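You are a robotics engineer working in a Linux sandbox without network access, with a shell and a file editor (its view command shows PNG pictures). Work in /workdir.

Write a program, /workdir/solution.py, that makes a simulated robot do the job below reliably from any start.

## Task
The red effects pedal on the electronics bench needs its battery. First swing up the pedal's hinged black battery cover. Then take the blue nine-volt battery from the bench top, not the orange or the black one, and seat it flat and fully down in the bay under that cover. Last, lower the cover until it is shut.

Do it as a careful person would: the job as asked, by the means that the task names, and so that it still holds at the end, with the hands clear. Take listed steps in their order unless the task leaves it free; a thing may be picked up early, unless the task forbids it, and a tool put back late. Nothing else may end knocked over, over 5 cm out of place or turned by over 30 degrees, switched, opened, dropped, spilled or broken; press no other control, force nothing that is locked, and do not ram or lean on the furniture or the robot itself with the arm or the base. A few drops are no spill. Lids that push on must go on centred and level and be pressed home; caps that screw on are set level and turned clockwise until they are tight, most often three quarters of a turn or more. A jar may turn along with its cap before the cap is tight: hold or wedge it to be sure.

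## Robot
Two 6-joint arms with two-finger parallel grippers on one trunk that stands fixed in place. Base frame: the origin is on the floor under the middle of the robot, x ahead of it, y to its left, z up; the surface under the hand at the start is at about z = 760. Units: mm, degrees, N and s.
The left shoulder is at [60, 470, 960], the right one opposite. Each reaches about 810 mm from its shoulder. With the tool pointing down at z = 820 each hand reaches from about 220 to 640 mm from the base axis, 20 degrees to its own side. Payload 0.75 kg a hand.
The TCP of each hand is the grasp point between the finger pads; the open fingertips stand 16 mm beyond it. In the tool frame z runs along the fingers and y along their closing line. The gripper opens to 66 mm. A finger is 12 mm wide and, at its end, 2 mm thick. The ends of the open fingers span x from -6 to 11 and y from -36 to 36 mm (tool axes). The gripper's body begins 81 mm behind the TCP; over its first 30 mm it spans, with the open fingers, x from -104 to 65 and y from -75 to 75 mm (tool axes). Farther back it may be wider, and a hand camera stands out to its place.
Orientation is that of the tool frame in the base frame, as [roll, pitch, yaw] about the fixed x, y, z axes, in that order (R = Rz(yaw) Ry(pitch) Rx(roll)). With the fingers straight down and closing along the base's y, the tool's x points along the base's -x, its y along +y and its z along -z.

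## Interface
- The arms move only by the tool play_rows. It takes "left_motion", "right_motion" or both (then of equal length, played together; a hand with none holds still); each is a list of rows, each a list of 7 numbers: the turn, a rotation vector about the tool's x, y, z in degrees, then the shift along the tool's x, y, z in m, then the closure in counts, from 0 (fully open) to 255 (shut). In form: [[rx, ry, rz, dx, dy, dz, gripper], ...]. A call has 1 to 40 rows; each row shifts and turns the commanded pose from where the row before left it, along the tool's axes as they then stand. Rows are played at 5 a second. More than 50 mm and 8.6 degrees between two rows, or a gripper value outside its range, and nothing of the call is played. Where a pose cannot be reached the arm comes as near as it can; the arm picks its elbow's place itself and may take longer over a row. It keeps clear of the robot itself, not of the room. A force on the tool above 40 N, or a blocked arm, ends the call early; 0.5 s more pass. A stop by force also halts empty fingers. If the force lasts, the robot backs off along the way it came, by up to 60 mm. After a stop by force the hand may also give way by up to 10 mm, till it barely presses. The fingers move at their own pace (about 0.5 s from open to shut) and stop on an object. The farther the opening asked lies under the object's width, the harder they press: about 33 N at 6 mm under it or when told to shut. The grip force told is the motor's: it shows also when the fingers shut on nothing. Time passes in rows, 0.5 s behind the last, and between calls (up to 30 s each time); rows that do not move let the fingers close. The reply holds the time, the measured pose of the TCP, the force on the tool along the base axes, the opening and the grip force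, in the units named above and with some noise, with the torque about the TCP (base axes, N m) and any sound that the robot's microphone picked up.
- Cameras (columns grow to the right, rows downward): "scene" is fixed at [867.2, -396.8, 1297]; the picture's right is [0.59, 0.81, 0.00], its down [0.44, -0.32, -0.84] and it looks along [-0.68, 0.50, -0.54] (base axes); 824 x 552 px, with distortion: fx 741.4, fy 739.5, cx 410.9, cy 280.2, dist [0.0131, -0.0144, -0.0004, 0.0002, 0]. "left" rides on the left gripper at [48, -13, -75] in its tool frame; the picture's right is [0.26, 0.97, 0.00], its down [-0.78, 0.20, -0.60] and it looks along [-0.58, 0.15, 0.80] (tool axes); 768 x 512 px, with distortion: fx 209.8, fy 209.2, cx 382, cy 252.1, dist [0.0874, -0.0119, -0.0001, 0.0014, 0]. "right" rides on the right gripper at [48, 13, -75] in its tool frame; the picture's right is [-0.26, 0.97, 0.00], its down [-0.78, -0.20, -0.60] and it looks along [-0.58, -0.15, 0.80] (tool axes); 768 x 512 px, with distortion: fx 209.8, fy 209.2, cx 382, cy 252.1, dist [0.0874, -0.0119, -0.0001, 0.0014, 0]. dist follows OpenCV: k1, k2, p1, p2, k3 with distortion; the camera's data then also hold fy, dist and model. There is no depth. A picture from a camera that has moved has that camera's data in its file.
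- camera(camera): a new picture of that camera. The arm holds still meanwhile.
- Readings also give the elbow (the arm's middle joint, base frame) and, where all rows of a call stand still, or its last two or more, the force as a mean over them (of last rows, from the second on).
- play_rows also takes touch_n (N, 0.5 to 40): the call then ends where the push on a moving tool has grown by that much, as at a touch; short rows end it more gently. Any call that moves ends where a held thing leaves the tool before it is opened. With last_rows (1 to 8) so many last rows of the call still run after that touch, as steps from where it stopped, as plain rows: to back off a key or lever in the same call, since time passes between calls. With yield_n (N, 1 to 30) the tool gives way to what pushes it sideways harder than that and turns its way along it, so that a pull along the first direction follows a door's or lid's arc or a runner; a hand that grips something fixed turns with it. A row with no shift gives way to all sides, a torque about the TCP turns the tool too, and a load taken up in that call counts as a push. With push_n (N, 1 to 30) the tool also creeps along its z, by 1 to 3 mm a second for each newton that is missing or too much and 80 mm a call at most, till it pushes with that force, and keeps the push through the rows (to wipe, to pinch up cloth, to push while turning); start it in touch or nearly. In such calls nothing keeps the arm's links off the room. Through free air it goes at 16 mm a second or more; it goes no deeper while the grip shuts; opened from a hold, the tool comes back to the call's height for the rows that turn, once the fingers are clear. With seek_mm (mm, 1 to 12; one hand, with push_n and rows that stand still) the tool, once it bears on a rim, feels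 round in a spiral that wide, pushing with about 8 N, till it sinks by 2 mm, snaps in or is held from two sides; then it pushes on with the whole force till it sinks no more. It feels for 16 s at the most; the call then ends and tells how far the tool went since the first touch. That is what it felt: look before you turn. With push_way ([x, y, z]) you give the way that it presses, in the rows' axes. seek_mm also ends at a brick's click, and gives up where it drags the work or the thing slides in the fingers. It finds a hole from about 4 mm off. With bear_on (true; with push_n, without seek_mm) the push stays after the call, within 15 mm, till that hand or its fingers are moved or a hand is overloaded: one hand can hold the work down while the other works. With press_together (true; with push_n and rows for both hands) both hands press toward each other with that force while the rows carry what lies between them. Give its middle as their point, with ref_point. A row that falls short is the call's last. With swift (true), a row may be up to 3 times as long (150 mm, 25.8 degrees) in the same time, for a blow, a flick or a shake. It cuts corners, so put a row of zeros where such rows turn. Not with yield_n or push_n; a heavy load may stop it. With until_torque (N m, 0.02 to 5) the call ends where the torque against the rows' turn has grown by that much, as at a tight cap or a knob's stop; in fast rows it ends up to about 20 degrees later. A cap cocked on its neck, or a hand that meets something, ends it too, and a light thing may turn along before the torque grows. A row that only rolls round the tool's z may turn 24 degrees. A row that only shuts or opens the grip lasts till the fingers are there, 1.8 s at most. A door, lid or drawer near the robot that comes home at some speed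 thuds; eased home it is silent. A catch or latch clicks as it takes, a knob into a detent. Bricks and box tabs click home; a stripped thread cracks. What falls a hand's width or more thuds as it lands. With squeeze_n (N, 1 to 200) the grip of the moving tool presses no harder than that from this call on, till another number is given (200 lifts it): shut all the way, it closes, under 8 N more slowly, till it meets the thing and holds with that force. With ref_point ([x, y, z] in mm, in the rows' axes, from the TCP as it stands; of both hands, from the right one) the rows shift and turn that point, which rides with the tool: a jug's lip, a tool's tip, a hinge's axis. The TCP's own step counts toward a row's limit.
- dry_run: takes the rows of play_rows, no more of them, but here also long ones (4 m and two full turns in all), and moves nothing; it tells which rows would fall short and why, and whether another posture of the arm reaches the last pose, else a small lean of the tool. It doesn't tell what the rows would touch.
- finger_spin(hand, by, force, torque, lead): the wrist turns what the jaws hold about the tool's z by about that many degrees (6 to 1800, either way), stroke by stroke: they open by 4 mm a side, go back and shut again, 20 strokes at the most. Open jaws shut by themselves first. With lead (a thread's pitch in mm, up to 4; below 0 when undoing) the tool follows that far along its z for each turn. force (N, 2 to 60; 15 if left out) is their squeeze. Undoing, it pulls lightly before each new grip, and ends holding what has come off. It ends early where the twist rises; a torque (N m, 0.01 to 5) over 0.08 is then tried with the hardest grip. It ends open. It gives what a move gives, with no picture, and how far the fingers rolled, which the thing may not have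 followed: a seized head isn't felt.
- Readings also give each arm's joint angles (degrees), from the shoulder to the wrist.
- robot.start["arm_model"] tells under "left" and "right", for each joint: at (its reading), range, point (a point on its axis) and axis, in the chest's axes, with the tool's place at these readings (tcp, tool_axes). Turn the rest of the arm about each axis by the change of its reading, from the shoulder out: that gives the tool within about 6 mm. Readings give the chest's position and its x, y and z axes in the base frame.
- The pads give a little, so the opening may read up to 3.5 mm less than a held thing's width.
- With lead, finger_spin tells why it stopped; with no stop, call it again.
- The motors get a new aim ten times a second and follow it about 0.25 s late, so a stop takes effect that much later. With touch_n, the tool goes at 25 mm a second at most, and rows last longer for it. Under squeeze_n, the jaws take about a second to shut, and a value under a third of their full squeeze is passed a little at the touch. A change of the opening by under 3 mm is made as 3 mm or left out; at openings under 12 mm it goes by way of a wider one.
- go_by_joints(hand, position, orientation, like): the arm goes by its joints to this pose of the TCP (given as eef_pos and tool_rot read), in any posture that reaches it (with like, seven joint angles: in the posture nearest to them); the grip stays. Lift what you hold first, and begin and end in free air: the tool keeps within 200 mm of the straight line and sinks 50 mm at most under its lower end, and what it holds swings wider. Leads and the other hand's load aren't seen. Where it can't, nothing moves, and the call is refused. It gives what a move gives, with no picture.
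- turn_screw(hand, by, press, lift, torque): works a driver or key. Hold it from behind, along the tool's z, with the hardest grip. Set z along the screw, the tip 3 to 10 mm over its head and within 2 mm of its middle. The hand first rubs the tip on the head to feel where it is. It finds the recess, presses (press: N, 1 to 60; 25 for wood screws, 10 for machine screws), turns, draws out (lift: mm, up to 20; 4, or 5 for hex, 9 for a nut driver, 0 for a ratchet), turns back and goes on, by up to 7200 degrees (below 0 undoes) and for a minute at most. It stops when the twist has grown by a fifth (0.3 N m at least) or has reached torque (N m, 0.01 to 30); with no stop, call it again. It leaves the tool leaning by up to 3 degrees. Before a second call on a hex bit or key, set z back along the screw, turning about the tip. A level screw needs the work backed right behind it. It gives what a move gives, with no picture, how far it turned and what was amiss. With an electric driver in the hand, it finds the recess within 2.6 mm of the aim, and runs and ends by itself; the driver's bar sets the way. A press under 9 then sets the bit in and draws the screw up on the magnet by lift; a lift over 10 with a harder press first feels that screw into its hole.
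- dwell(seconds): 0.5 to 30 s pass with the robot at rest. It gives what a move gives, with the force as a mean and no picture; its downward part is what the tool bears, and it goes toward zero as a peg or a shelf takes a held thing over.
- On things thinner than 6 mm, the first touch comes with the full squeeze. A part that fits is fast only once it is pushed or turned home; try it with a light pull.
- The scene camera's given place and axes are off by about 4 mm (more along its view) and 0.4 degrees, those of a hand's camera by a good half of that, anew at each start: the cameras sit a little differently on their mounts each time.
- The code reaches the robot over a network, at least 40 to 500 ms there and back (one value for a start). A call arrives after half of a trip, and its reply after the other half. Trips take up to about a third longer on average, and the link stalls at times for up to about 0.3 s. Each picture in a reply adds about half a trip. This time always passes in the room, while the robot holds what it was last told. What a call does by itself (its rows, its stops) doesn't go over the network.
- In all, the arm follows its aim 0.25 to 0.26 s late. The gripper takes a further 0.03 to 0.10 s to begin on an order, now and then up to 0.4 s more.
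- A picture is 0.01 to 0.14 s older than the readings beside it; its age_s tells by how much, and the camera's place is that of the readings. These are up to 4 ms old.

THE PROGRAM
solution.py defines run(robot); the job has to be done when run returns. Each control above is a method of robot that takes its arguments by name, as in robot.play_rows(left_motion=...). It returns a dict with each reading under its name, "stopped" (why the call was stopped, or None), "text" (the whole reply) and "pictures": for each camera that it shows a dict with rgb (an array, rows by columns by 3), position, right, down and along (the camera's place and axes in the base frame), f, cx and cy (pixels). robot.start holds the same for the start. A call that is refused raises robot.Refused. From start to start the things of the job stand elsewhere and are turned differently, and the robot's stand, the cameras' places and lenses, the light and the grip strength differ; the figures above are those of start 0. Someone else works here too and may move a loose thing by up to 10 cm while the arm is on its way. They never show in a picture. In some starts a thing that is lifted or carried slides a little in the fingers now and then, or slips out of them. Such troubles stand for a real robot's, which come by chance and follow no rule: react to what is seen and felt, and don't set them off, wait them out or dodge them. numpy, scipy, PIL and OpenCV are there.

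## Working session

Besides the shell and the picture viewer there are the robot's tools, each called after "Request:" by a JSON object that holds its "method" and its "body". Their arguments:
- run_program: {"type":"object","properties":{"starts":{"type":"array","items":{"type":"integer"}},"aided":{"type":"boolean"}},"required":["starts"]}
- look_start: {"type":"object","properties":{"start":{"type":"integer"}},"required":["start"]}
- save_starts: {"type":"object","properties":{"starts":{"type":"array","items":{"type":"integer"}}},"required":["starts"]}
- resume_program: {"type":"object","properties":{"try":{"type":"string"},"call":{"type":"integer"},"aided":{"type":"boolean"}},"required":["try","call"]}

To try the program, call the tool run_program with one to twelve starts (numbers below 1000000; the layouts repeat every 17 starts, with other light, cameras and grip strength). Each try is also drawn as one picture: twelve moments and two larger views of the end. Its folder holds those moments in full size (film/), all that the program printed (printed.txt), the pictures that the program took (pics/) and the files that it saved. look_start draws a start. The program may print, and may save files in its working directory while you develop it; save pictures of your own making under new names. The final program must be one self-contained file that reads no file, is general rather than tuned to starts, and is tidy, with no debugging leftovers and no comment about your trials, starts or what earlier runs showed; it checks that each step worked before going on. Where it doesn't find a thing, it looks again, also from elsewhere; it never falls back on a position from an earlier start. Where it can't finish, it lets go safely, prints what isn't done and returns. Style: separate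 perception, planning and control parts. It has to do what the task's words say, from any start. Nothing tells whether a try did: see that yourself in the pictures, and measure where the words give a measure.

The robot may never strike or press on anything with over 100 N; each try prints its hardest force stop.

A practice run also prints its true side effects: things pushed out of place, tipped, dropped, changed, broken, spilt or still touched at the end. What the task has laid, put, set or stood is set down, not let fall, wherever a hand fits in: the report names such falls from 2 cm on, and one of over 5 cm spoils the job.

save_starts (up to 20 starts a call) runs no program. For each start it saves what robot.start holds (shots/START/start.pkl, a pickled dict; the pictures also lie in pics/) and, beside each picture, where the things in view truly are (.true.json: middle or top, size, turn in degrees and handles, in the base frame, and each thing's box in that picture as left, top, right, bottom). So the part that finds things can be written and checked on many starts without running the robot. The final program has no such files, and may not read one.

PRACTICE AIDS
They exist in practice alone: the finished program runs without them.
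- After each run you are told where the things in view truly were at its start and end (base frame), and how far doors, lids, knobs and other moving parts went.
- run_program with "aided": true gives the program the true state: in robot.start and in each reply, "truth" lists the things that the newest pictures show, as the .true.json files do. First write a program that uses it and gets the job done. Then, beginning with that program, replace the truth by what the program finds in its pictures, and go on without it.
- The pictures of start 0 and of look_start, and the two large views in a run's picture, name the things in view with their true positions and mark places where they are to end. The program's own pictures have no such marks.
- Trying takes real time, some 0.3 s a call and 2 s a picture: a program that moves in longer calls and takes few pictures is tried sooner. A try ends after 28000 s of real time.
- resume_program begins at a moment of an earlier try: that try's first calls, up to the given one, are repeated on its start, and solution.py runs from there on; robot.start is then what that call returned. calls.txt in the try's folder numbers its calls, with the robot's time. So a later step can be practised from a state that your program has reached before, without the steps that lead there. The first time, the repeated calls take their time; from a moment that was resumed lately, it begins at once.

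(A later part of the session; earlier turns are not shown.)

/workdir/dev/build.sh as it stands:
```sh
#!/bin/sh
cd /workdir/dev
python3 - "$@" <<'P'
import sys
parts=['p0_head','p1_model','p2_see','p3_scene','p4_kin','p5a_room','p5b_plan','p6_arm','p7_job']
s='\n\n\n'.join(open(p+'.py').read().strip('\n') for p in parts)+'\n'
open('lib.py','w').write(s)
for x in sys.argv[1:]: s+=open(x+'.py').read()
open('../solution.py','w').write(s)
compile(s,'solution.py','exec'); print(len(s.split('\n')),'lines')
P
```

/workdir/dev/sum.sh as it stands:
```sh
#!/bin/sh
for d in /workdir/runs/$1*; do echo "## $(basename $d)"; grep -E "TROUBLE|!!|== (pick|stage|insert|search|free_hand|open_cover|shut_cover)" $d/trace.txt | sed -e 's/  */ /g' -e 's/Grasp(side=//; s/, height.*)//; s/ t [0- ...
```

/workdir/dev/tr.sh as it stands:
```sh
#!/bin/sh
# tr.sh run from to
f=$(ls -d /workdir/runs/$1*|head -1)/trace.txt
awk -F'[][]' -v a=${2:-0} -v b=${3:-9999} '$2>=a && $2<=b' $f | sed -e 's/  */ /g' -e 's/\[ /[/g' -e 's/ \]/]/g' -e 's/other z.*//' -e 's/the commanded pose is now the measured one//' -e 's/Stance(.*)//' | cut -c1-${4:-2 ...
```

```bash
cd /workdir/dev; ./sum.sh 027; cat ../runs/027_start22/printed.txt; ./tr.sh 027_start22 55 200 250
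```

```text
## 027_start21
[0] open_cover [38] pick 'right', q2, t5 [47] stage (([439.9, -95.5, 768.5]), -122) [56] pick 'right', q1, t25 [74] !! DROPPED at -65 [(([-113., -5., 13.]), -89.0, 90)] [75] TROUBLE slipped [75] free_hand [81] pick 'right', q1, t45 [91] stage (([ 437.1, -145.9, 773.6]), -122) [100] pick 'right', q1, t40 [112] insert -0.0 [130] shut_cover [141] !!  click'] 
  pry pulses 4; press -17.
## 027_start22
[0] open_cover [18] !!  stopped in row 5 (right hand): the force on the tool passed its limit at 40 N  [37] pick 'right', q1, t40 [60] !! DROPPED at -78 [(([-119., -1., 8.]), -90.0, 180)] [61] TROUBLE slipped [61] free_hand [67] pick 'left', q1, t40 [83] insert 0.0 [100] shut_cover [111] !!  click'] 
  pry pulses 3; press -17.
## 027_start25
[0] open_cover [36] pick 'right', q1, t35 [55] !! DROPPED at -52 [(([-36., -1., 31.]), -93.0, 90)] [56] TROUBLE slipped [56] free_hand [62] pick 'right', q1, t30 [65] TROUBLE the battery has moved [65] free_hand [67] pick 'right', q1, t55 [70] TROUBLE the battery is not to be seen [70] free_hand [75] pick 'right', q1, t30 [78] TROUBLE the battery has moved [78] free_hand [80] pick 'right', q1, t35 [89] stage (([388.5, -47.3, 773.6]), -121) [98] pick 'right', q1, t25 [107] insert -0.0 [124] shut_cover [134] !!  click'] 
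  pry pulses 4; press -17.
## 027_start47
[0] open_cover [17] !!  stopped in row 4 (left hand): the force on the tool passed its limit at 40 N  [36] pick 'right', q1, t25 [62] !! DROPPED at -70 [(([-126., -1., 8.]), -106.0, 180)] [63] TROUBLE slipped [63] free_hand [69] search find_battery battery [72] pick 'right', q1, t25 [84] insert -0.0 [103] shut_cover [114] !!  click'] 
  pry pulses 4; press -17.
[57] settle r 5 [0.8 1. 0.6 0.3 0.4 0.4]
[58] grip r 56 55.8
[60] !! DROPPED at -78 [(array([-119., -1., 8.]), -90.0, 180)]
[61] grip r 0 0.0
[61] TROUBLE slipped
[61] == free_hand t 108.3
[63] go r 5 at [456.1 -2.7 95.3] miss [0.6 0.5 2.2 0.3 -0.1 0.1] touch
[64] go r 4 at [431.1 -3.3 124.8] miss [0.7 1.8 0.2 -0.1 0. 0.2] 
[65] grip r 66 66.0
[67] LOOK r ped 0.93/242 cov 0.88/98 bat 1.00/64 err [0. -0. -0. 0.2 0.1 -0.] P [567.3 -2.5] -0.9 cover 95.3 B [-119.3 -0. 8.5] -89 0 || P [570.0, 1.0] -1.0 0 cover 94.4 B [-119. -1.1 8.] -89 180
[67] == move_battery t 115.4
[67] == pick Grasp(side='left', quarter=1, tilt=40, height=6.5) t 115.4
[68] go r 13 at [300.5 -269.3 246.2] miss [-0.5 -0.7 -6.2 -0.8 0.6 -0.3] 
[69] go l 12 at [432.6 -1.5 118.1] miss [-0.3 1. 6.9 -0.7 -0.3 -0.] 
[71] LOOK l ped 0.89/232 cov 0.89/99 bat 1.00/64 err [-0.1 -0.2 -0.4 2.1 0.7 -1.1] P [566.7 -2.1] -1.1 cover 95.0 B [-119.3 -0. 8.4] -89 0 || P [570.0, 1.0] -1.0 0 cover 94.4 B [-119. -1.1 8.] -89 180
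[72] go l 5 at [444.7 2.2 88.1] miss [-0.5 -2. 3.5 -0.6 0.1 0.1] 
[74] LOOK l ped 0.88/221 cov 0.96/116 bat 1.00/64 err [0. -0. -0. 0.2 -0. -0.] P [566.6 -1.8] -1.0 cover 94.9 B [-119.2 0.1 8.4] -89 0 || P [570.0, 1.0] -1.0 0 cover 94.4 B [-119. -1.1 8.] -89 180
[75] grip l 59 59.2
[76] go l 3 at [444. 1.7 50.5] miss [0.2 -1.4 2. -0.2 0.1 -0.2] 
[77] settle l 1 [-0.2 0.6 0.7 -0.1 0.9 0.2]
[79] LOOK l ped 0.83/153 cov 0.99/120 bat 1.00/64 err [0. -0. 0. 0.1 0. -0.] P [567. -1.8] -1.0 cover 95.1 B [-119.1 -0.1 8.3] -89 0 || P [570.0, 1.0] -1.0 0 cover 94.4 B [-119. -1.1 8.] -89 180
[80] go l 6 at [444.9 -0.2 24.5] miss [-0.2 0.5 1.9 0.2 0. 0.1] 
[82] settle l 2 [-0.1 -0.6 0. -0.7 0.5 -0.2]
[83] grip l 0 43.9
[83] == insert 0.0 t 138.7
[84] go l 6 at [441.1 0.5 60.2] miss [1.8 -0.2 5.5 -0.7 -0.4 -0.1] 
[86] LOOK l ped 0.82/50 cov 0.96/90 bat 0.97/61 err [-0.1 0. -0. -0.1 -0.1 0.1] P [565.4 -1.5] -1.4 cover 96.5 B [-119.8 0.5 42.2] -89 1 grip [8.9 0.5 16.2] || P [570.0, 1.0] -1.0 0 cover 94.4 B [-122. -0.1 42.] -89 179
[87] go l 10 at [516.8 -3. 62.5] miss [1.8 1.8 1. -0.1 -0.4 0.4] 
[88] settle l 1 [0.5 0.5 0.1 -0.1 0.2 -0.1]
[90] LOOK l ped 0.90/172 cov 0.78/57 bat 1.00/61 err [0. 0.1 0.1 -0. 0.1 -0.] P [566.1 -1.8] -1.1 cover 95.8 B [-45. 0.5 44.4] -90 1 grip [9.1 0.6 15.9] || P [570.0, 1.0] -1.0 0 cover 94.4 B [-46. 0.2 45.] -90 179
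[91] go l 2 at [519.1 -2. 58.2] miss [0.2 0.2 0.2 0. 0.2 -0.1] 
[91] settle l 0 [0.2 0.2 0.2 0. 0.2 -0.1]
[92] go l 4 at [519. -1. 44.] miss [0.3 -0.7 -1.7 -0.2 0.1 -0.2] touch
[93] push l [-0. -0. -3.] at [519. -0.9 43.9] F [-1.4, 2.8, 4.0] lead [0. -0.3 0.7 0.3 -0.2 -0.1] q2 61.3 open 43.9
[93] == let_go 18.0 4 t 153.7
[95] grip l 48 49.0
[96] go l 5 at [518. -1.9 72.7] miss [1.5 0.4 3. -0.4 -0.3 0.4] touch
[97] grip l 66 66.0
[98] go l 8 at [430.5 1.3 125.1] miss [0.7 -0.5 -0.1 -0. -0. -0.] 
[100] LOOK l ped 0.85/186 cov 0.89/99 bat 1.00/39 err [0. -0.1 -0.1 -0. 0. -0.] P [566.2 -1.7] -1.3 cover 95.1 B [-44.4 0.1 25.8] -89 1 || P [570.0, 1.0] -1.0 0 cover 94.4 B [-45. 0.2 26.] -89 180
[100] == shut_cover t 163.3
[101] go l 12 at [298. 270.9 245.] miss [2. -0.9 -5. 0.7 1. -0.] 
[102] go r 25 at [569.1 -88.6 149.1] miss [1.6 0.2 6. 0.1 -0.5 -0.1] 
[104] LOOK r ped 0.80/193 cov 0.91/72 bat 0.93/41 err [-0.1 0. 0.1 -0.5 -0. -0.1] P [566.8 -0.5] -0.8 cover 94.5 B [-45.7 0.4 25.9] -89 2 || P [570.0, 1.0] -1.0 0 cover 94.4 B [-45. 0.2 26.] -89 180
[105] grip r 0 0.0
[106] go r 9 at [582. -34.6 107.4] miss [0.1 0.1 2.7 0.6 -0.3 0.3] 
[107] go r 28 at [492.1 -14.5 74.] miss [1.1 -1.4 0.1 -0.2 -0.2 0.2] touch
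[108] go r 7 at [491.8 -13.6 66.] miss [-0.2 -1.6 -4.8 -0.5 -0.1 0.1] touch
[109] push r [-0. -0. -6.] at [491.7 -13.9 65.8] F [-2.7, -2.4, 3.2] lead [0.1 0.3 0.1 -0. -0.1 -0.7] q2 46.7 open 0.0
[110] push r [-0. -0. -11.] at [492.3 -13.3 65.7] F [4.0, 2.6, 4.1] lead [0.1 0.5 0.3 -0.4 0. -0.3] q2 46.8 open 0.0
[111] !! play_rows None ['heard: click']
[111] push r [-0. -0. -17.] at [491.1 -13.6 62.8] F [-7.8, -6.7, 5.1] lead [0. 0.7 0.3 0.1 -0. -0.9] q2 47.0 open 0.0
[113] go r 3 at [491.7 -14.1 98.7] miss [-0.2 0.2 4.2 0.5 -0.5 0.] 
[114] go r 39 at [431.3 1. 122.2] miss [0.5 0.2 2.8 0.7 -0.5 -0.4] 
[115] grip r 66 66.0
[117] LOOK r ped 0.96/151 cov 1.00/92 bat 0.00/0 err [0.1 -0. -0.1 -0. -0.2 0.1] P [568.9 -0.8] -0.6 cover 0.3 B [-45.7 0.4 25.9] -89 2 || P [570.0, 1.0] -1.0 0 cover -0.0 B [-45. 0.2 26.] -89 180
[118] go r 13 at [298.6 -268.4 244.6] miss [1.4 -1.6 -4.6 -1.3 0.9 -0.1] 
```

View /workdir/runs/027_start22/film.png

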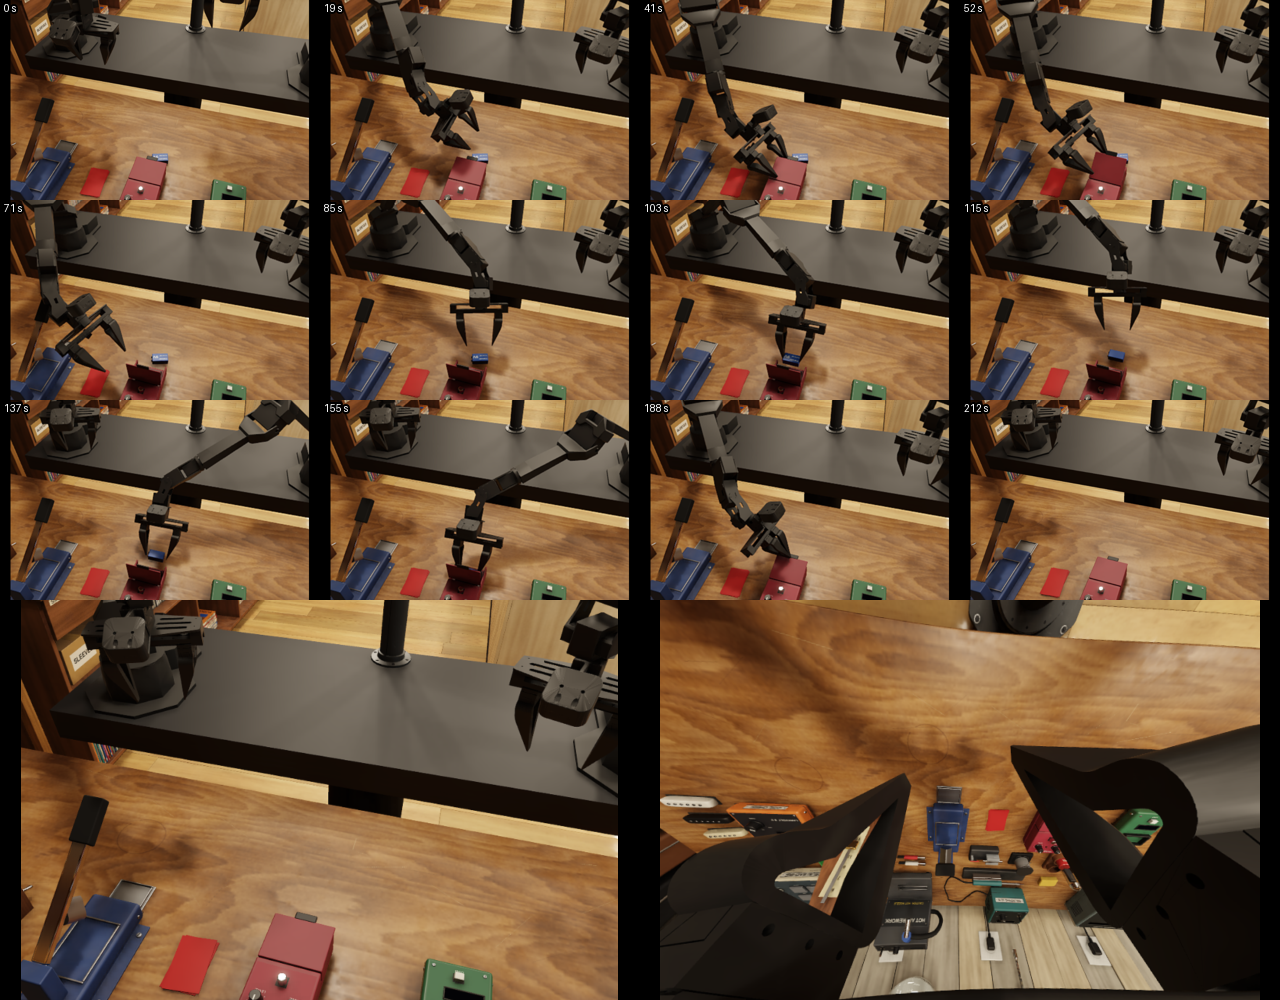

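```bash
cd /workdir/dev; ./build.sh x1; ./tr.sh 027_start22 10 32 200; ./tr.sh 027_start47 10 26 200
```

```text
1753 lines
[10] settle r 1 [-0.5 -0.4 -0.7 -0. 0.1 0.2]
[12] LOOK r ped 0.53/70 cov 0.88/53 bat 0.89/31 err [0. -0. 0. -0.2 -0.2 0.1] P [569. -2.3] -0.3 cover 0.0 B [-112.5 15. 8.4] -73 0 || P [570.0, 0.0] 0.0 0 cover -0.0 B [-112. 15. 8.] -73 0
[13] go r 4 at [515. -27.4 46.9] miss [-0.4 1.4 1.1 0.3 0.1 -0.1] 
[14] settle r 1 [0.7 -0.6 0.3 0.1 -0. -0.1]
[14] == pry  t 36.0
[15] go r 5 at [515.4 -27.6 49.5] miss [-0.5 -0. -1.1 0.2 1. -0.5] touch
[16] push r [-0. -0. -14.] at [514.8 -28.7 48.3] F [-4.7, -0.2, 18.5] lead [0. 2.7 1.4 -0.2 -0.7 1.3] q2 48.9 open 66.0
[17] push r [-0. -0. -21.4] at [514.9 -28.8 48.7] F [-7.8, -5.4, 15.8] lead [-0. 1.6 1.3 0.6 -0.4 1.6] q2 48.9 open 66.0
[18] !! play_rows stopped in row 5 (right hand): the force on the tool passed its limit at 40 N (the readings are from after the stop);  []
[18] push r [-0. -0. -26.] at [515.8 -27.8 51.7] F [1.8, 1.4, 0.5] lead [-0. 0. -0. 0. 0. -0.] q2 48.9 open 66.0
[19] push r [-0. -0. -26.] at [516.4 -29. 53.3] F [1.2, -0.5, 13.0] lead [0.1 2.3 1. -0.6 -0.4 1.2] q2 48.7 open 66.0
[22] LOOK r ped 0.46/68 cov 0.85/56 bat 0.89/57 err [-0. -0.1 0. -0.1 -0. 0.] P [569.1 -1.8] -0.8 cover 9.0 B [-113. 14.1 8.3] -73 0 || P [570.0, 1.0] -1.0 0 cover 8.3 B [-112.2 12. 8.] -72 0
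[22] == swing_up  30 t 46.7
[23] go r 15 at [522.4 -31.1 79.6] miss [0.4 1.8 1.3 0.1 -0.4 0.] touch
[25] LOOK r ped 0.53/116 cov 0.96/69 bat 0.93/50 err [-0. 0. -0. 0.1 0.1 -0.] P [569. -1.3] -1.2 cover 30.5 B [-112.9 12.8 8.3] -72 0 || P [570.0, 1.0] -1.0 0 cover 30.0 B [-112.2 12. 8.] -72 0
[25] == swing_up  78 t 53.1
[26] go r 19 at [564.3 -33.8 112.2] miss [1. 1.2 -0.8 -0.4 -0.3 0.1] touch
[28] LOOK r ped 0.64/101 cov 0.72/43 bat 0.00/0 err [0. -0. -0. -0.2 -0.1 -0.3] P [569.8 -1.5] -0.6 cover 76.2 B [-113.5 14.2 8.3] -73 0 || P [570.0, 1.0] -1.0 0 cover 77.5 B [-112.2 12. 8.] -72 0
[28] == swing_up  94.0 t 60.8
[29] go r 9 at [584. -34.3 114.6] miss [1.7 1.3 -0.3 -0.3 -0.5 -0.] touch
[31] LOOK r ped 0.72/73 cov 0.68/43 bat 0.00/0 err [-0. 0. 0. 0.1 0. 0.] P [569.4 -1.1] -1.0 cover 93.6 B [-113.3 13. 8.3] -72 0 || P [570.0, 1.0] -1.0 0 cover 94.2 B [-112.2 12. 8.] -72 0
[32] go r 2 at [580.2 -33.8 112.4] miss [0.4 1.1 2.1 -0.5 -0.7 0.] touch
[10] settle l 1 [-0.4 0.5 -0.4 -0.2 0.6 -0.5]
[12] LOOK l ped 0.76/101 cov 0.82/61 bat 0.96/22 err [0. 0. -0. -0.1 -0. -0.3] P [568.2 -59.6] -1.6 cover 0.0 B [-119.1 78.9 8.5] -28 0 || P [570.0, -50.0] 0.0 0 cover -0.0 B [-116. 76. 8.] -29 0
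[13] go l 4 at [513.2 -34.2 48.3] miss [1.4 0. -0.2 -0.2 -0. -0.1] 
[13] settle l 0 [1.4 0. -0.2 -0.2 -0. -0.1]
[13] == pry  t 45.4
[14] go l 5 at [514.3 -33.5 50.] miss [0.6 1. -1.6 0. 0.6 0.8] touch
[15] push l [-0. -0. -14.] at [514.1 -33.1 49.2] F [-7.3, 5.0, 19.1] lead [-0.1 3. 1.4 -0.3 -0.5 1.4] q2 55.1 open 66.1
[16] push l [-0. -0. -21.4] at [514.2 -33.1 49.3] F [-10.9, 8.5, 15.1] lead [-0.1 1.8 1.2 0.5 -0.4 1.7] q2 55.2 open 66.1
[17] !! play_rows stopped in row 4 (left hand): the force on the tool passed its limit at 40 N (the readings are from after the stop);  []
[17] push l [-0. -0. -26.] at [514.1 -33.8 51.1] F [0.1, -1.8, -0.4] lead [-0. 0. -0. -0.1 0. 0.1] q2 55.2 open 66.1
[18] push l [-0. -0. -26.] at [515. -32.9 52.6] F [8.2, -6.7, 10.5] lead [0. 2.5 1.1 0.1 -0.3 0.7] q2 55.0 open 66.1
[19] push l [-0. -0. -26.] at [515. -32.4 54.6] F [9.3, -6.9, 10.9] lead [-0.1 2.6 0.9 -0. -0.2 1.1] q2 54.7 open 66.1
[22] LOOK l ped 0.59/89 cov 0.67/50 bat 0.50/1 err [-0. 0. -0. -0.1 0. -0.1] P [568.2 -60.2] -0.9 cover 7.7 B [-118.2 80.8 8.5] -29 0 || P [570.0, -51.0] 1.0 0 cover 7.5 B [-114.6 79. 8.] -30 0
[22] == swing_up  30 t 58.9
[23] go l 15 at [522.7 -30.1 78.4] miss [-0.1 -1.2 2.5 -0.5 -0.1 0.] touch
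[25] LOOK l ped 0.78/169 cov 0.78/50 bat 0.00/0 err [-0. -0.1 0. -0.1 0.1 -0.1] P [568.6 -61.9] 0.5 cover 26.5 B [-116.6 85.4 8.5] -30 0 || P [571.0, -53.0] 2.0 0 cover 26.3 B [-114.2 83. 8.] -31 0
[25] == swing_up  78 t 65.8
[26] go l 22 at [566.5 -28.3 115.5] miss [-1.2 -2.2 -4.2 -0.2 0.4 -0.3] touch
```

Request:
{"method": "run_program", "body": {"starts": [104,113,114,115,116,117,118,119,120,121,122,123], "aided": true}}

```text
start 104: the program ran to its end; ended at 330 s after 122 calls; force stops 0; side effects: none; picture: runs/028_start104/film.png
truly, at the start (base frame, mm): overdrive battery cover middle [521.0, -50.0, 802.0], turned to -0.0 degrees (shut 0.0, open 100.0); nine-volt battery middle [431.0, 139.0, 768.0], turned 1.0 degrees; overdrive battery bay top [527.0, -50.0, 778.0], turned -90.0 degrees; battery tester load button middle [514.0, 160.0, 792.0], slid to -0.0 (shut 0.0, open 3.0); battery tester middle [550.0, 160.0, 779.0], turned -90.0 degrees; nine-volt battery middle [585.0, 60.0, 768.0], turned -82.0 degrees; overdrive footswitch middle [584.0, -50.0, 810.0], slid to -0.0 (shut 0.0, open 3.0); second red patch lead plug middle [510.0, 293.0, 766.0], turned -179.0 degrees; overdrive drive knob middle [616.0, -28.0, 813.0], turned to 67.5 degrees (shut 0.0, open 270.0); overdrive pedal middle [570.0, -50.0, 782.0], turned -90.0 degrees; overdrive level knob middle [616.0, -72.0, 813.0], turned to 135.0 degrees (shut 0.0, open 270.0); second blue patch lead plug middle [580.0, 283.0, 766.0], turned -179.0 degrees; pick punch lever middle [555.0, -320.0, 903.0], turned to -0.0 degrees (shut 0.0, open 50.0); vacuum tube middle [706.0, 90.0, 821.0], turned -90.0 degrees; vacuum tube middle [706.0, 140.0, 821.0], turned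 -90.0 degrees; vacuum tube middle [706.0, 40.0, 821.0], turned -90.0 degrees
truly, at the end (base frame, mm): overdrive battery cover middle [522.0, -55.0, 802.0], turned to -0.0 degrees (shut 0.0, open 100.0); overdrive battery bay top [528.0, -55.0, 778.0], turned -88.0 degrees; pick punch lever middle [555.0, -320.0, 903.0], turned to -0.0 degrees (shut 0.0, open 50.0); second red patch lead plug middle [510.0, 293.0, 766.0], turned -179.0 degrees; battery tester load button middle [514.0, 160.0, 792.0], slid to -0.0 (shut 0.0, open 3.0); metronome pendulum middle [544.0, -502.0, 884.0], turned to 0.0 degrees (shut -30.0, open 30.0); battery tester middle [550.0, 160.0, 779.0], turned -90.0 degrees; celluloid strip middle [570.0, -185.0, 762.0], turned -84.0 degrees; celluloid strip middle [570.0, -185.0, 761.0], turned -90.0 degrees; second blue patch lead plug middle [580.0, 283.0, 766.0], turned -179.0 degrees; red patch lead middle [530.0, 460.0, 764.0]; overdrive footswitch middle [585.0, -52.0, 810.0], slid to -0.0 (shut 0.0, open 3.0); metronome middle [583.0, -509.0, 865.0], turned -100.0 degrees; overdrive level knob middle [618.0, -73.0, 813.0], turned to 135.0 degrees (shut 0.0, open 270.0); overdrive pedal middle [571.0, -53.0, 782.0], turned -88.0 degrees; blue patch lead middle [600.0, 450.0, 764.0]
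truly, parts that move: overdrive battery cover turns from 0 (shut) to 100 (open) degrees: -0 at the start, -0 to 95.3 on the way, -0 at the end; battery tester load button slides from 0 (shut) to 3 (open) mm: -0 at the start, -0 to -0 on the way, -0 at the end; overdrive footswitch slides from 0 (shut) to 3 (open) mm: -0 at the start, -0 to -0 on the way, -0 at the end; overdrive drive knob turns from 0 (shut) to 270 (open) degrees: 67.5 at the start, 67.5 to 67.5 on the way, 67.5 at the end; overdrive level knob turns from 0 (shut) to 270 (open) degrees: 135 at the start, 135 to 135 on the way, 135 at the end; pick punch lever turns from 0 (shut) to 50 (open) degrees: -0 at the start, -0 to -0 on the way, -0 at the end; metronome pendulum turns from -30 (shut) to 30 (open) degrees: 0 at the start, 0 to 0 on the way, 0 at the end

start 113: the program ran to its end; ended at 369 s after 130 calls; force stops 0; side effects: none; picture: runs/028_start113/film.png
truly, at the start (base frame, mm): overdrive battery cover middle [521.0, -100.0, 802.0], turned to -0.0 degrees (shut 0.0, open 100.0); nine-volt battery middle [411.0, 34.0, 768.0], turned 163.0 degrees; overdrive battery bay top [527.0, -100.0, 778.0], turned -90.0 degrees; battery tester load button middle [514.0, 110.0, 792.0], slid to -0.0 (shut 0.0, open 3.0); battery tester middle [550.0, 110.0, 779.0], turned -90.0 degrees; pick punch lever middle [555.0, -370.0, 903.0], turned to -0.0 degrees (shut 0.0, open 50.0); second red patch lead plug middle [510.0, 243.0, 766.0], turned -179.0 degrees; nine-volt battery middle [585.0, 10.0, 768.0], turned -82.0 degrees; overdrive footswitch middle [584.0, -100.0, 810.0], slid to -0.0 (shut 0.0, open 3.0); overdrive drive knob middle [616.0, -78.0, 813.0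], turned to 67.5 degrees (shut 0.0, open 270.0); overdrive pedal middle [570.0, -100.0, 782.0], turned -90.0 degrees; second blue patch lead plug middle [580.0, 233.0, 766.0], turned -179.0 degrees; celluloid strip middle [570.0, -235.0, 762.0], turned -84.0 degrees; celluloid strip middle [570.0, -235.0, 761.0], turned -90.0 degrees; overdrive level knob middle [616.0, -122.0, 813.0], turned to 135.0 degrees (shut 0.0, open 270.0); vacuum tube middle [706.0, 90.0, 821.0], turned -90.0 degrees
truly, at the end (base frame, mm): overdrive battery cover middle [522.0, -94.0, 802.0], turned to -0.0 degrees (shut 0.0, open 100.0); nine-volt battery middle [528.0, -95.0, 786.0], turned -93.0 degrees; overdrive battery bay top [528.0, -95.0, 778.0], turned -93.0 degrees; pick punch lever middle [555.0, -370.0, 903.0], turned to -0.0 degrees (shut 0.0, open 50.0); second red patch lead plug middle [510.0, 243.0, 766.0], turned -179.0 degrees; battery tester load button middle [514.0, 110.0, 792.0], slid to -0.0 (shut 0.0, open 3.0); red patch lead middle [530.0, 410.0, 764.0]; celluloid strip middle [570.0, -235.0, 762.0], turned -84.0 degrees; celluloid strip middle [570.0, -235.0, 761.0], turned -90.0 degrees; second blue patch lead plug middle [580.0, 233.0, 766.0], turned -179.0 degrees; battery tester middle [550.0, 110.0, 779.0], turned -90.0 degrees; overdrive footswitch middle [585.0, -98.0, 810.0], slid to -0.0 (shut 0.0, open 3.0); metronome pendulum middle [544.0, -552.0, 884.0], turned to 0.0 degrees (shut -30.0, open 30.0); overdrive level knob middle [616.0, -121.0, 813.0], turned to 135.0 degrees (shut 0.0, open 270.0); overdrive pedal middle [571.0, -97.0, 782.0], turned -93.0 degrees; blue patch lead middle [600.0, 400.0, 764.0]
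truly, parts that move: overdrive battery cover turns from 0 (shut) to 100 (open) degrees: -0 at the start, -0 to 95.8 on the way, -0 at the end; battery tester load button slides from 0 (shut) to 3 (open) mm: -0 at the start, -0 to -0 on the way, -0 at the end; pick punch lever turns from 0 (shut) to 50 (open) degrees: -0 at the start, -0 to -0 on the way, -0 at the end; overdrive footswitch slides from 0 (shut) to 3 (open) mm: -0 at the start, -0 to -0 on the way, -0 at the end; overdrive drive knob turns from 0 (shut) to 270 (open) degrees: 67.5 at the start, 67.5 to 67.5 on the way, 67.5 at the end; overdrive level knob turns from 0 (shut) to 270 (open) degrees: 135 at the start, 135 to 135 on the way, 135 at the end; metronome pendulum turns from -30 (shut) to 30 (open) degrees: 0 at the start, 0 to 0 on the way, 0 at the end

start 114: the program ran to its end; ended at 343 s after 132 calls; force stops 0; side effects: none; picture: runs/028_start114/film.png
truly, at the start (base frame, mm): overdrive battery cover middle [521.0, -100.0, 802.0], turned to -0.0 degrees (shut 0.0, open 100.0); nine-volt battery middle [427.0, 39.0, 768.0], turned 42.0 degrees; overdrive battery bay top [527.0, -100.0, 778.0], turned -90.0 degrees; pick punch lever middle [555.0, -370.0, 903.0], turned to -0.0 degrees (shut 0.0, open 50.0); battery tester load button middle [514.0, 110.0, 792.0], slid to -0.0 (shut 0.0, open 3.0); celluloid strip middle [570.0, -235.0, 762.0], turned -84.0 degrees; battery tester middle [550.0, 110.0, 779.0], turned -90.0 degrees; celluloid strip middle [570.0, -235.0, 761.0], turned -90.0 degrees; metronome pendulum middle [544.0, -552.0, 884.0], turned to 0.0 degrees (shut -30.0, open 30.0); overdrive footswitch middle [584.0, -100.0, 810.0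], slid to -0.0 (shut 0.0, open 3.0); overdrive level knob middle [616.0, -122.0, 813.0], turned to 135.0 degrees (shut 0.0, open 270.0); nine-volt battery middle [585.0, 10.0, 768.0], turned -82.0 degrees; second red patch lead plug middle [510.0, 243.0, 766.0], turned -179.0 degrees; overdrive pedal middle [570.0, -100.0, 782.0], turned -90.0 degrees; overdrive drive knob middle [616.0, -78.0, 813.0], turned to 67.5 degrees (shut 0.0, open 270.0); metronome middle [583.0, -559.0, 865.0], turned -100.0 degrees
truly, at the end (base frame, mm): overdrive battery cover middle [521.0, -104.0, 802.0], turned to -0.0 degrees (shut 0.0, open 100.0); nine-volt battery middle [527.0, -104.0, 786.0], turned -88.0 degrees; overdrive battery bay top [527.0, -104.0, 778.0], turned -88.0 degrees; pick punch lever middle [555.0, -370.0, 903.0], turned to -0.0 degrees (shut 0.0, open 50.0); second red patch lead plug middle [510.0, 243.0, 766.0], turned -179.0 degrees; battery tester load button middle [514.0, 110.0, 792.0], slid to -0.0 (shut 0.0, open 3.0); red patch lead middle [530.0, 410.0, 764.0]; celluloid strip middle [570.0, -235.0, 762.0], turned -84.0 degrees; celluloid strip middle [570.0, -235.0, 761.0], turned -90.0 degrees; second blue patch lead plug middle [580.0, 233.0, 766.0], turned -179.0 degrees; battery tester middle [550.0, 110.0, 779.0], turned -90.0 degrees; overdrive footswitch middle [584.0, -102.0, 810.0], slid to -0.0 (shut 0.0, open 3.0); metronome pendulum middle [544.0, -552.0, 884.0], turned to 0.0 degrees (shut -30.0, open 30.0); metronome tempo weight middle [541.0, -551.0, 873.0], slid to -0.0 (shut 0.0, open 80.0); overdrive level knob middle [617.0, -123.0, 813.0], turned to 135.0 degrees (shut 0.0, open 270.0); overdrive pedal middle [570.0, -102.0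, 782.0], turned -88.0 degrees
truly, parts that move: overdrive battery cover turns from 0 (shut) to 100 (open) degrees: -0 at the start, -0 to 93.5 on the way, -0 at the end; pick punch lever turns from 0 (shut) to 50 (open) degrees: -0 at the start, -0 to -0 on the way, -0 at the end; battery tester load button slides from 0 (shut) to 3 (open) mm: -0 at the start, -0 to -0 on the way, -0 at the end; metronome pendulum turns from -30 (shut) to 30 (open) degrees: 0 at the start, 0 to 0 on the way, 0 at the end; overdrive footswitch slides from 0 (shut) to 3 (open) mm: -0 at the start, -0 to -0 on the way, -0 at the end; overdrive level knob turns from 0 (shut) to 270 (open) degrees: 135 at the start, 135 to 135 on the way, 135 at the end; overdrive drive knob turns from 0 (shut) to 270 (open) degrees: 67.5 at the start, 67.5 to 67.5 on the way, 67.5 at the end; metronome tempo weight slides from 0 (shut) to 80 (open) mm: -0 at the start, -0 to -0 on the way, -0 at the end

start 115: the program ran to its end; ended at 304 s after 128 calls; force stops 0; side effects: none; picture: runs/028_start115/film.png
truly, at the start (base frame, mm): overdrive battery cover middle [521.0, -50.0, 802.0], turned to -0.0 degrees (shut 0.0, open 100.0); nine-volt battery middle [454.0, 26.0, 768.0], turned -29.0 degrees; overdrive battery bay top [527.0, -50.0, 778.0], turned -90.0 degrees; battery tester load button middle [514.0, 160.0, 792.0], slid to -0.0 (shut 0.0, open 3.0); pick punch lever middle [555.0, -320.0, 903.0], turned to -0.0 degrees (shut 0.0, open 50.0); battery tester middle [550.0, 160.0, 779.0], turned -90.0 degrees; overdrive footswitch middle [584.0, -50.0, 810.0], slid to -0.0 (shut 0.0, open 3.0); nine-volt battery middle [585.0, 60.0, 768.0], turned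 -82.0 degrees; overdrive drive knob middle [616.0, -28.0, 813.0], turned to 67.5 degrees (shut 0.0, open 270.0); overdrive pedal middle [570.0, -50.0, 782.0], turned -90.0 degrees; celluloid strip middle [570.0, -185.0, 762.0], turned -84.0 degrees; celluloid strip middle [570.0, -185.0, 761.0], turned -90.0 degrees; overdrive level knob middle [616.0, -72.0, 813.0], turned to 135.0 degrees (shut 0.0, open 270.0); second red patch lead plug middle [510.0, 293.0, 766.0], turned -179.0 degrees; second blue patch lead plug middle [580.0, 283.0, 766.0], turned -179.0 degrees; vacuum tube middle [706.0, 90.0, 821.0], turned -90.0 degrees
truly, at the end (base frame, mm): overdrive battery cover middle [522.0, -62.0, 802.0], turned to -0.0 degrees (shut 0.0, open 100.0); nine-volt battery middle [526.0, -62.0, 786.0], turned -84.0 degrees; overdrive battery bay top [528.0, -61.0, 778.0], turned -84.0 degrees; pick punch lever middle [555.0, -320.0, 903.0], turned to -0.0 degrees (shut 0.0, open 50.0); second red patch lead plug middle [510.0, 293.0, 766.0], turned -179.0 degrees; battery tester load button middle [514.0, 160.0, 792.0], slid to -0.0 (shut 0.0, open 3.0); metronome pendulum middle [544.0, -502.0, 884.0], turned to 0.0 degrees (shut -30.0, open 30.0); metronome tempo weight middle [541.0, -501.0, 873.0], slid to -0.0 (shut 0.0, open 80.0); celluloid strip middle [570.0, -185.0, 762.0], turned -84.0 degrees; metronome catch middle [529.0, -461.0, 780.0], turned to -0.0 degrees (shut 0.0, open 48.0); celluloid strip middle [570.0, -185.0, 761.0], turned -90.0 degrees; battery tester middle [550.0, 160.0, 779.0], turned -90.0 degrees; second blue patch lead plug middle [580.0, 283.0, 766.0], turned -179.0 degrees; red patch lead middle [530.0, 460.0, 764.0]; overdrive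 footswitch middle [585.0, -56.0, 810.0], slid to -0.0 (shut 0.0, open 3.0); metronome middle [583.0, -509.0, 865.0], turned -100.0 degrees
truly, parts that move: overdrive battery cover turns from 0 (shut) to 100 (open) degrees: -0 at the start, -0 to 94.4 on the way, -0 at the end; battery tester load button slides from 0 (shut) to 3 (open) mm: -0 at the start, -0 to -0 on the way, -0 at the end; pick punch lever turns from 0 (shut) to 50 (open) degrees: -0 at the start, -0 to -0 on the way, -0 at the end; overdrive footswitch slides from 0 (shut) to 3 (open) mm: -0 at the start, -0 to -0 on the way, -0 at the end; overdrive drive knob turns from 0 (shut) to 270 (open) degrees: 67.5 at the start, 67.5 to 67.5 on the way, 67.5 at the end; overdrive level knob turns from 0 (shut) to 270 (open) degrees: 135 at the start, 135 to 135 on the way, 135 at the end; metronome pendulum turns from -30 (shut) to 30 (open) degrees: 0 at the start, 0 to 0 on the way, 0 at the end; metronome tempo weight slides from 0 (shut) to 80 (open) mm: -0 at the start, -0 to -0 on the way, -0 at the end

start 116: the program ran to its end; ended at 288 s after 97 calls; force stops 1, the hardest at 40 N; side effects: none; picture: runs/028_start116/film.png
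truly, at the start (base frame, mm): overdrive battery cover middle [521.0, -100.0, 802.0], turned to -0.0 degrees (shut 0.0, open 100.0); nine-volt battery middle [402.0, -14.0, 768.0], turned 157.0 degrees; overdrive battery bay top [527.0, -100.0, 778.0], turned -90.0 degrees; battery tester load button middle [514.0, 110.0, 792.0], slid to -0.0 (shut 0.0, open 3.0); pick punch lever middle [555.0, -370.0, 903.0], turned to -0.0 degrees (shut 0.0, open 50.0); battery tester middle [550.0, 110.0, 779.0], turned -90.0 degrees; second red patch lead plug middle [510.0, 243.0, 766.0], turned -179.0 degrees; overdrive footswitch middle [584.0, -100.0, 810.0], slid to -0.0 (shut 0.0, open 3.0); nine-volt battery middle [585.0, 10.0, 768.0], turned -82.0 degrees; celluloid strip middle [570.0, -235.0, 762.0], turned -84.0 degrees; celluloid strip middle [570.0, -235.0, 761.0], turned -90.0 degrees; second blue patch lead plug middle [580.0, 233.0, 766.0], turned -179.0 degrees; overdrive level knob middle [616.0, -122.0, 813.0], turned to 135.0 degrees (shut 0.0, open 270.0); overdrive pedal middle [570.0, -100.0, 782.0], turned -90.0 degrees; overdrive drive knob middle [616.0, -78.0, 813.0], turned to 67.5 degrees (shut 0.0, open 270.0); vacuum tube middle [706.0, 90.0, 821.0], turned -90.0 degrees
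truly, at the end (base frame, mm): overdrive battery cover middle [560.0, -99.0, 840.0], turned to 95.0 degrees (shut 0.0, open 100.0); nine-volt battery middle [402.0, -14.0, 768.0], turned 157.0 degrees; overdrive battery bay top [527.0, -99.0, 778.0], turned -91.0 degrees; pick punch lever middle [555.0, -370.0, 903.0], turned to -0.0 degrees (shut 0.0, open 50.0); second red patch lead plug middle [510.0, 243.0, 766.0], turned -179.0 degrees; battery tester load button middle [514.0, 110.0, 792.0], slid to -0.0 (shut 0.0, open 3.0); red patch lead middle [530.0, 410.0, 764.0]; celluloid strip middle [570.0, -235.0, 762.0], turned -84.0 degrees; celluloid strip middle [570.0, -235.0, 761.0], turned -90.0 degrees; second blue patch lead plug middle [580.0, 233.0, 766.0], turned -179.0 degrees; battery tester middle [550.0, 110.0, 779.0], turned -90.0 degrees; overdrive footswitch middle [584.0, -99.0, 810.0], slid to -0.0 (shut 0.0, open 3.0); overdrive level knob middle [616.0, -122.0, 813.0], turned to 135.0 degrees (shut 0.0, open 270.0); overdrive pedal middle [570.0, -99.0, 782.0], turned -91.0 degrees; blue patch lead middle [600.0, 400.0, 764.0]; overdrive drive knob middle [616.0, -78.0, 813.0], turned to 67.5 degrees (shut 0.0, open 270.0)
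truly, parts that move: overdrive battery cover turns from 0 (shut) to 100 (open) degrees: -0 at the start, -0 to 95 on the way, 95 at the end; battery tester load button slides from 0 (shut) to 3 (open) mm: -0 at the start, -0 to -0 on the way, -0 at the end; pick punch lever turns from 0 (shut) to 50 (open) degrees: -0 at the start, -0 to -0 on the way, -0 at the end; overdrive footswitch slides from 0 (shut) to 3 (open) mm: -0 at the start, -0 to -0 on the way, -0 at the end; overdrive level knob turns from 0 (shut) to 270 (open) degrees: 135 at the start, 135 to 135 on the way, 135 at the end; overdrive drive knob turns from 0 (shut) to 270 (open) degrees: 67.5 at the start, 67.5 to 67.5 on the way, 67.5 at the end
Not done: seat the battery, shut the cover (there is no way to take the battery).

start 117: the program ran to its end; ended at 233 s after 92 calls; force stops 0; side effects: none; picture: runs/028_start117/film.png
truly, at the start (base frame, mm): overdrive battery cover middle [521.0, -100.0, 802.0], turned to -0.0 degrees (shut 0.0, open 100.0); nine-volt battery middle [463.0, 15.0, 768.0], turned -40.0 degrees; overdrive battery bay top [527.0, -100.0, 778.0], turned -90.0 degrees; pick punch lever middle [555.0, -370.0, 903.0], turned to -0.0 degrees (shut 0.0, open 50.0); battery tester load button middle [514.0, 110.0, 792.0], slid to -0.0 (shut 0.0, open 3.0); battery tester middle [550.0, 110.0, 779.0], turned -90.0 degrees; celluloid strip middle [570.0, -235.0, 762.0], turned -84.0 degrees; celluloid strip middle [570.0, -235.0, 761.0], turned -90.0 degrees; overdrive footswitch middle [584.0, -100.0, 810.0], slid to -0.0 (shut 0.0, open 3.0); second red patch lead plug middle [510.0, 243.0, 766.0], turned -179.0 degrees; overdrive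 level knob middle [616.0, -122.0, 813.0], turned to 135.0 degrees (shut 0.0, open 270.0); overdrive pedal middle [570.0, -100.0, 782.0], turned -90.0 degrees; nine-volt battery middle [585.0, 10.0, 768.0], turned -82.0 degrees; overdrive drive knob middle [616.0, -78.0, 813.0], turned to 67.5 degrees (shut 0.0, open 270.0); second blue patch lead plug middle [580.0, 233.0, 766.0], turned -179.0 degrees; metronome pendulum middle [544.0, -552.0, 884.0], turned to 0.0 degrees (shut -30.0, open 30.0)
truly, at the end (base frame, mm): overdrive battery cover middle [521.0, -101.0, 802.0], turned to -0.0 degrees (shut 0.0, open 100.0); nine-volt battery middle [527.0, -100.0, 786.0], turned -86.0 degrees; overdrive battery bay top [527.0, -101.0, 778.0], turned -88.0 degrees; pick punch lever middle [555.0, -370.0, 903.0], turned to -0.0 degrees (shut 0.0, open 50.0); second red patch lead plug middle [510.0, 243.0, 766.0], turned -179.0 degrees; battery tester load button middle [514.0, 110.0, 792.0], slid to -0.0 (shut 0.0, open 3.0); red patch lead middle [530.0, 410.0, 764.0]; celluloid strip middle [570.0, -235.0, 762.0], turned -84.0 degrees; celluloid strip middle [570.0, -235.0, 761.0], turned -90.0 degrees; second blue patch lead plug middle [580.0, 233.0, 766.0], turned -179.0 degrees; battery tester middle [550.0, 110.0, 779.0], turned -90.0 degrees; overdrive footswitch middle [584.0, -99.0, 810.0], slid to -0.0 (shut 0.0, open 3.0); metronome pendulum middle [544.0, -552.0, 884.0], turned to 0.0 degrees (shut -30.0, open 30.0); overdrive level knob middle [617.0, -120.0, 813.0], turned to 135.0 degrees (shut 0.0, open 270.0); overdrive pedal middle [570.0, -99.0, 782.0], turned -88.0 degrees; blue patch lead middle [600.0, 400.0, 764.0]
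truly, parts that move: overdrive battery cover turns from 0 (shut) to 100 (open) degrees: -0 at the start, -0 to 93.9 on the way, -0 at the end; pick punch lever turns from 0 (shut) to 50 (open) degrees: -0 at the start, -0 to -0 on the way, -0 at the end; battery tester load button slides from 0 (shut) to 3 (open) mm: -0 at the start, -0 to -0 on the way, -0 at the end; overdrive footswitch slides from 0 (shut) to 3 (open) mm: -0 at the start, -0 to -0 on the way, -0 at the end; overdrive level knob turns from 0 (shut) to 270 (open) degrees: 135 at the start, 135 to 135 on the way, 135 at the end; overdrive drive knob turns from 0 (shut) to 270 (open) degrees: 67.5 at the start, 67.5 to 67.5 on the way, 67.5 at the end; metronome pendulum turns from -30 (shut) to 30 (open) degrees: 0 at the start, 0 to 0 on the way, 0 at the end

start 118: the program ran to its end; ended at 381 s after 154 calls; force stops 0; side effects: none; picture: runs/028_start118/film.png
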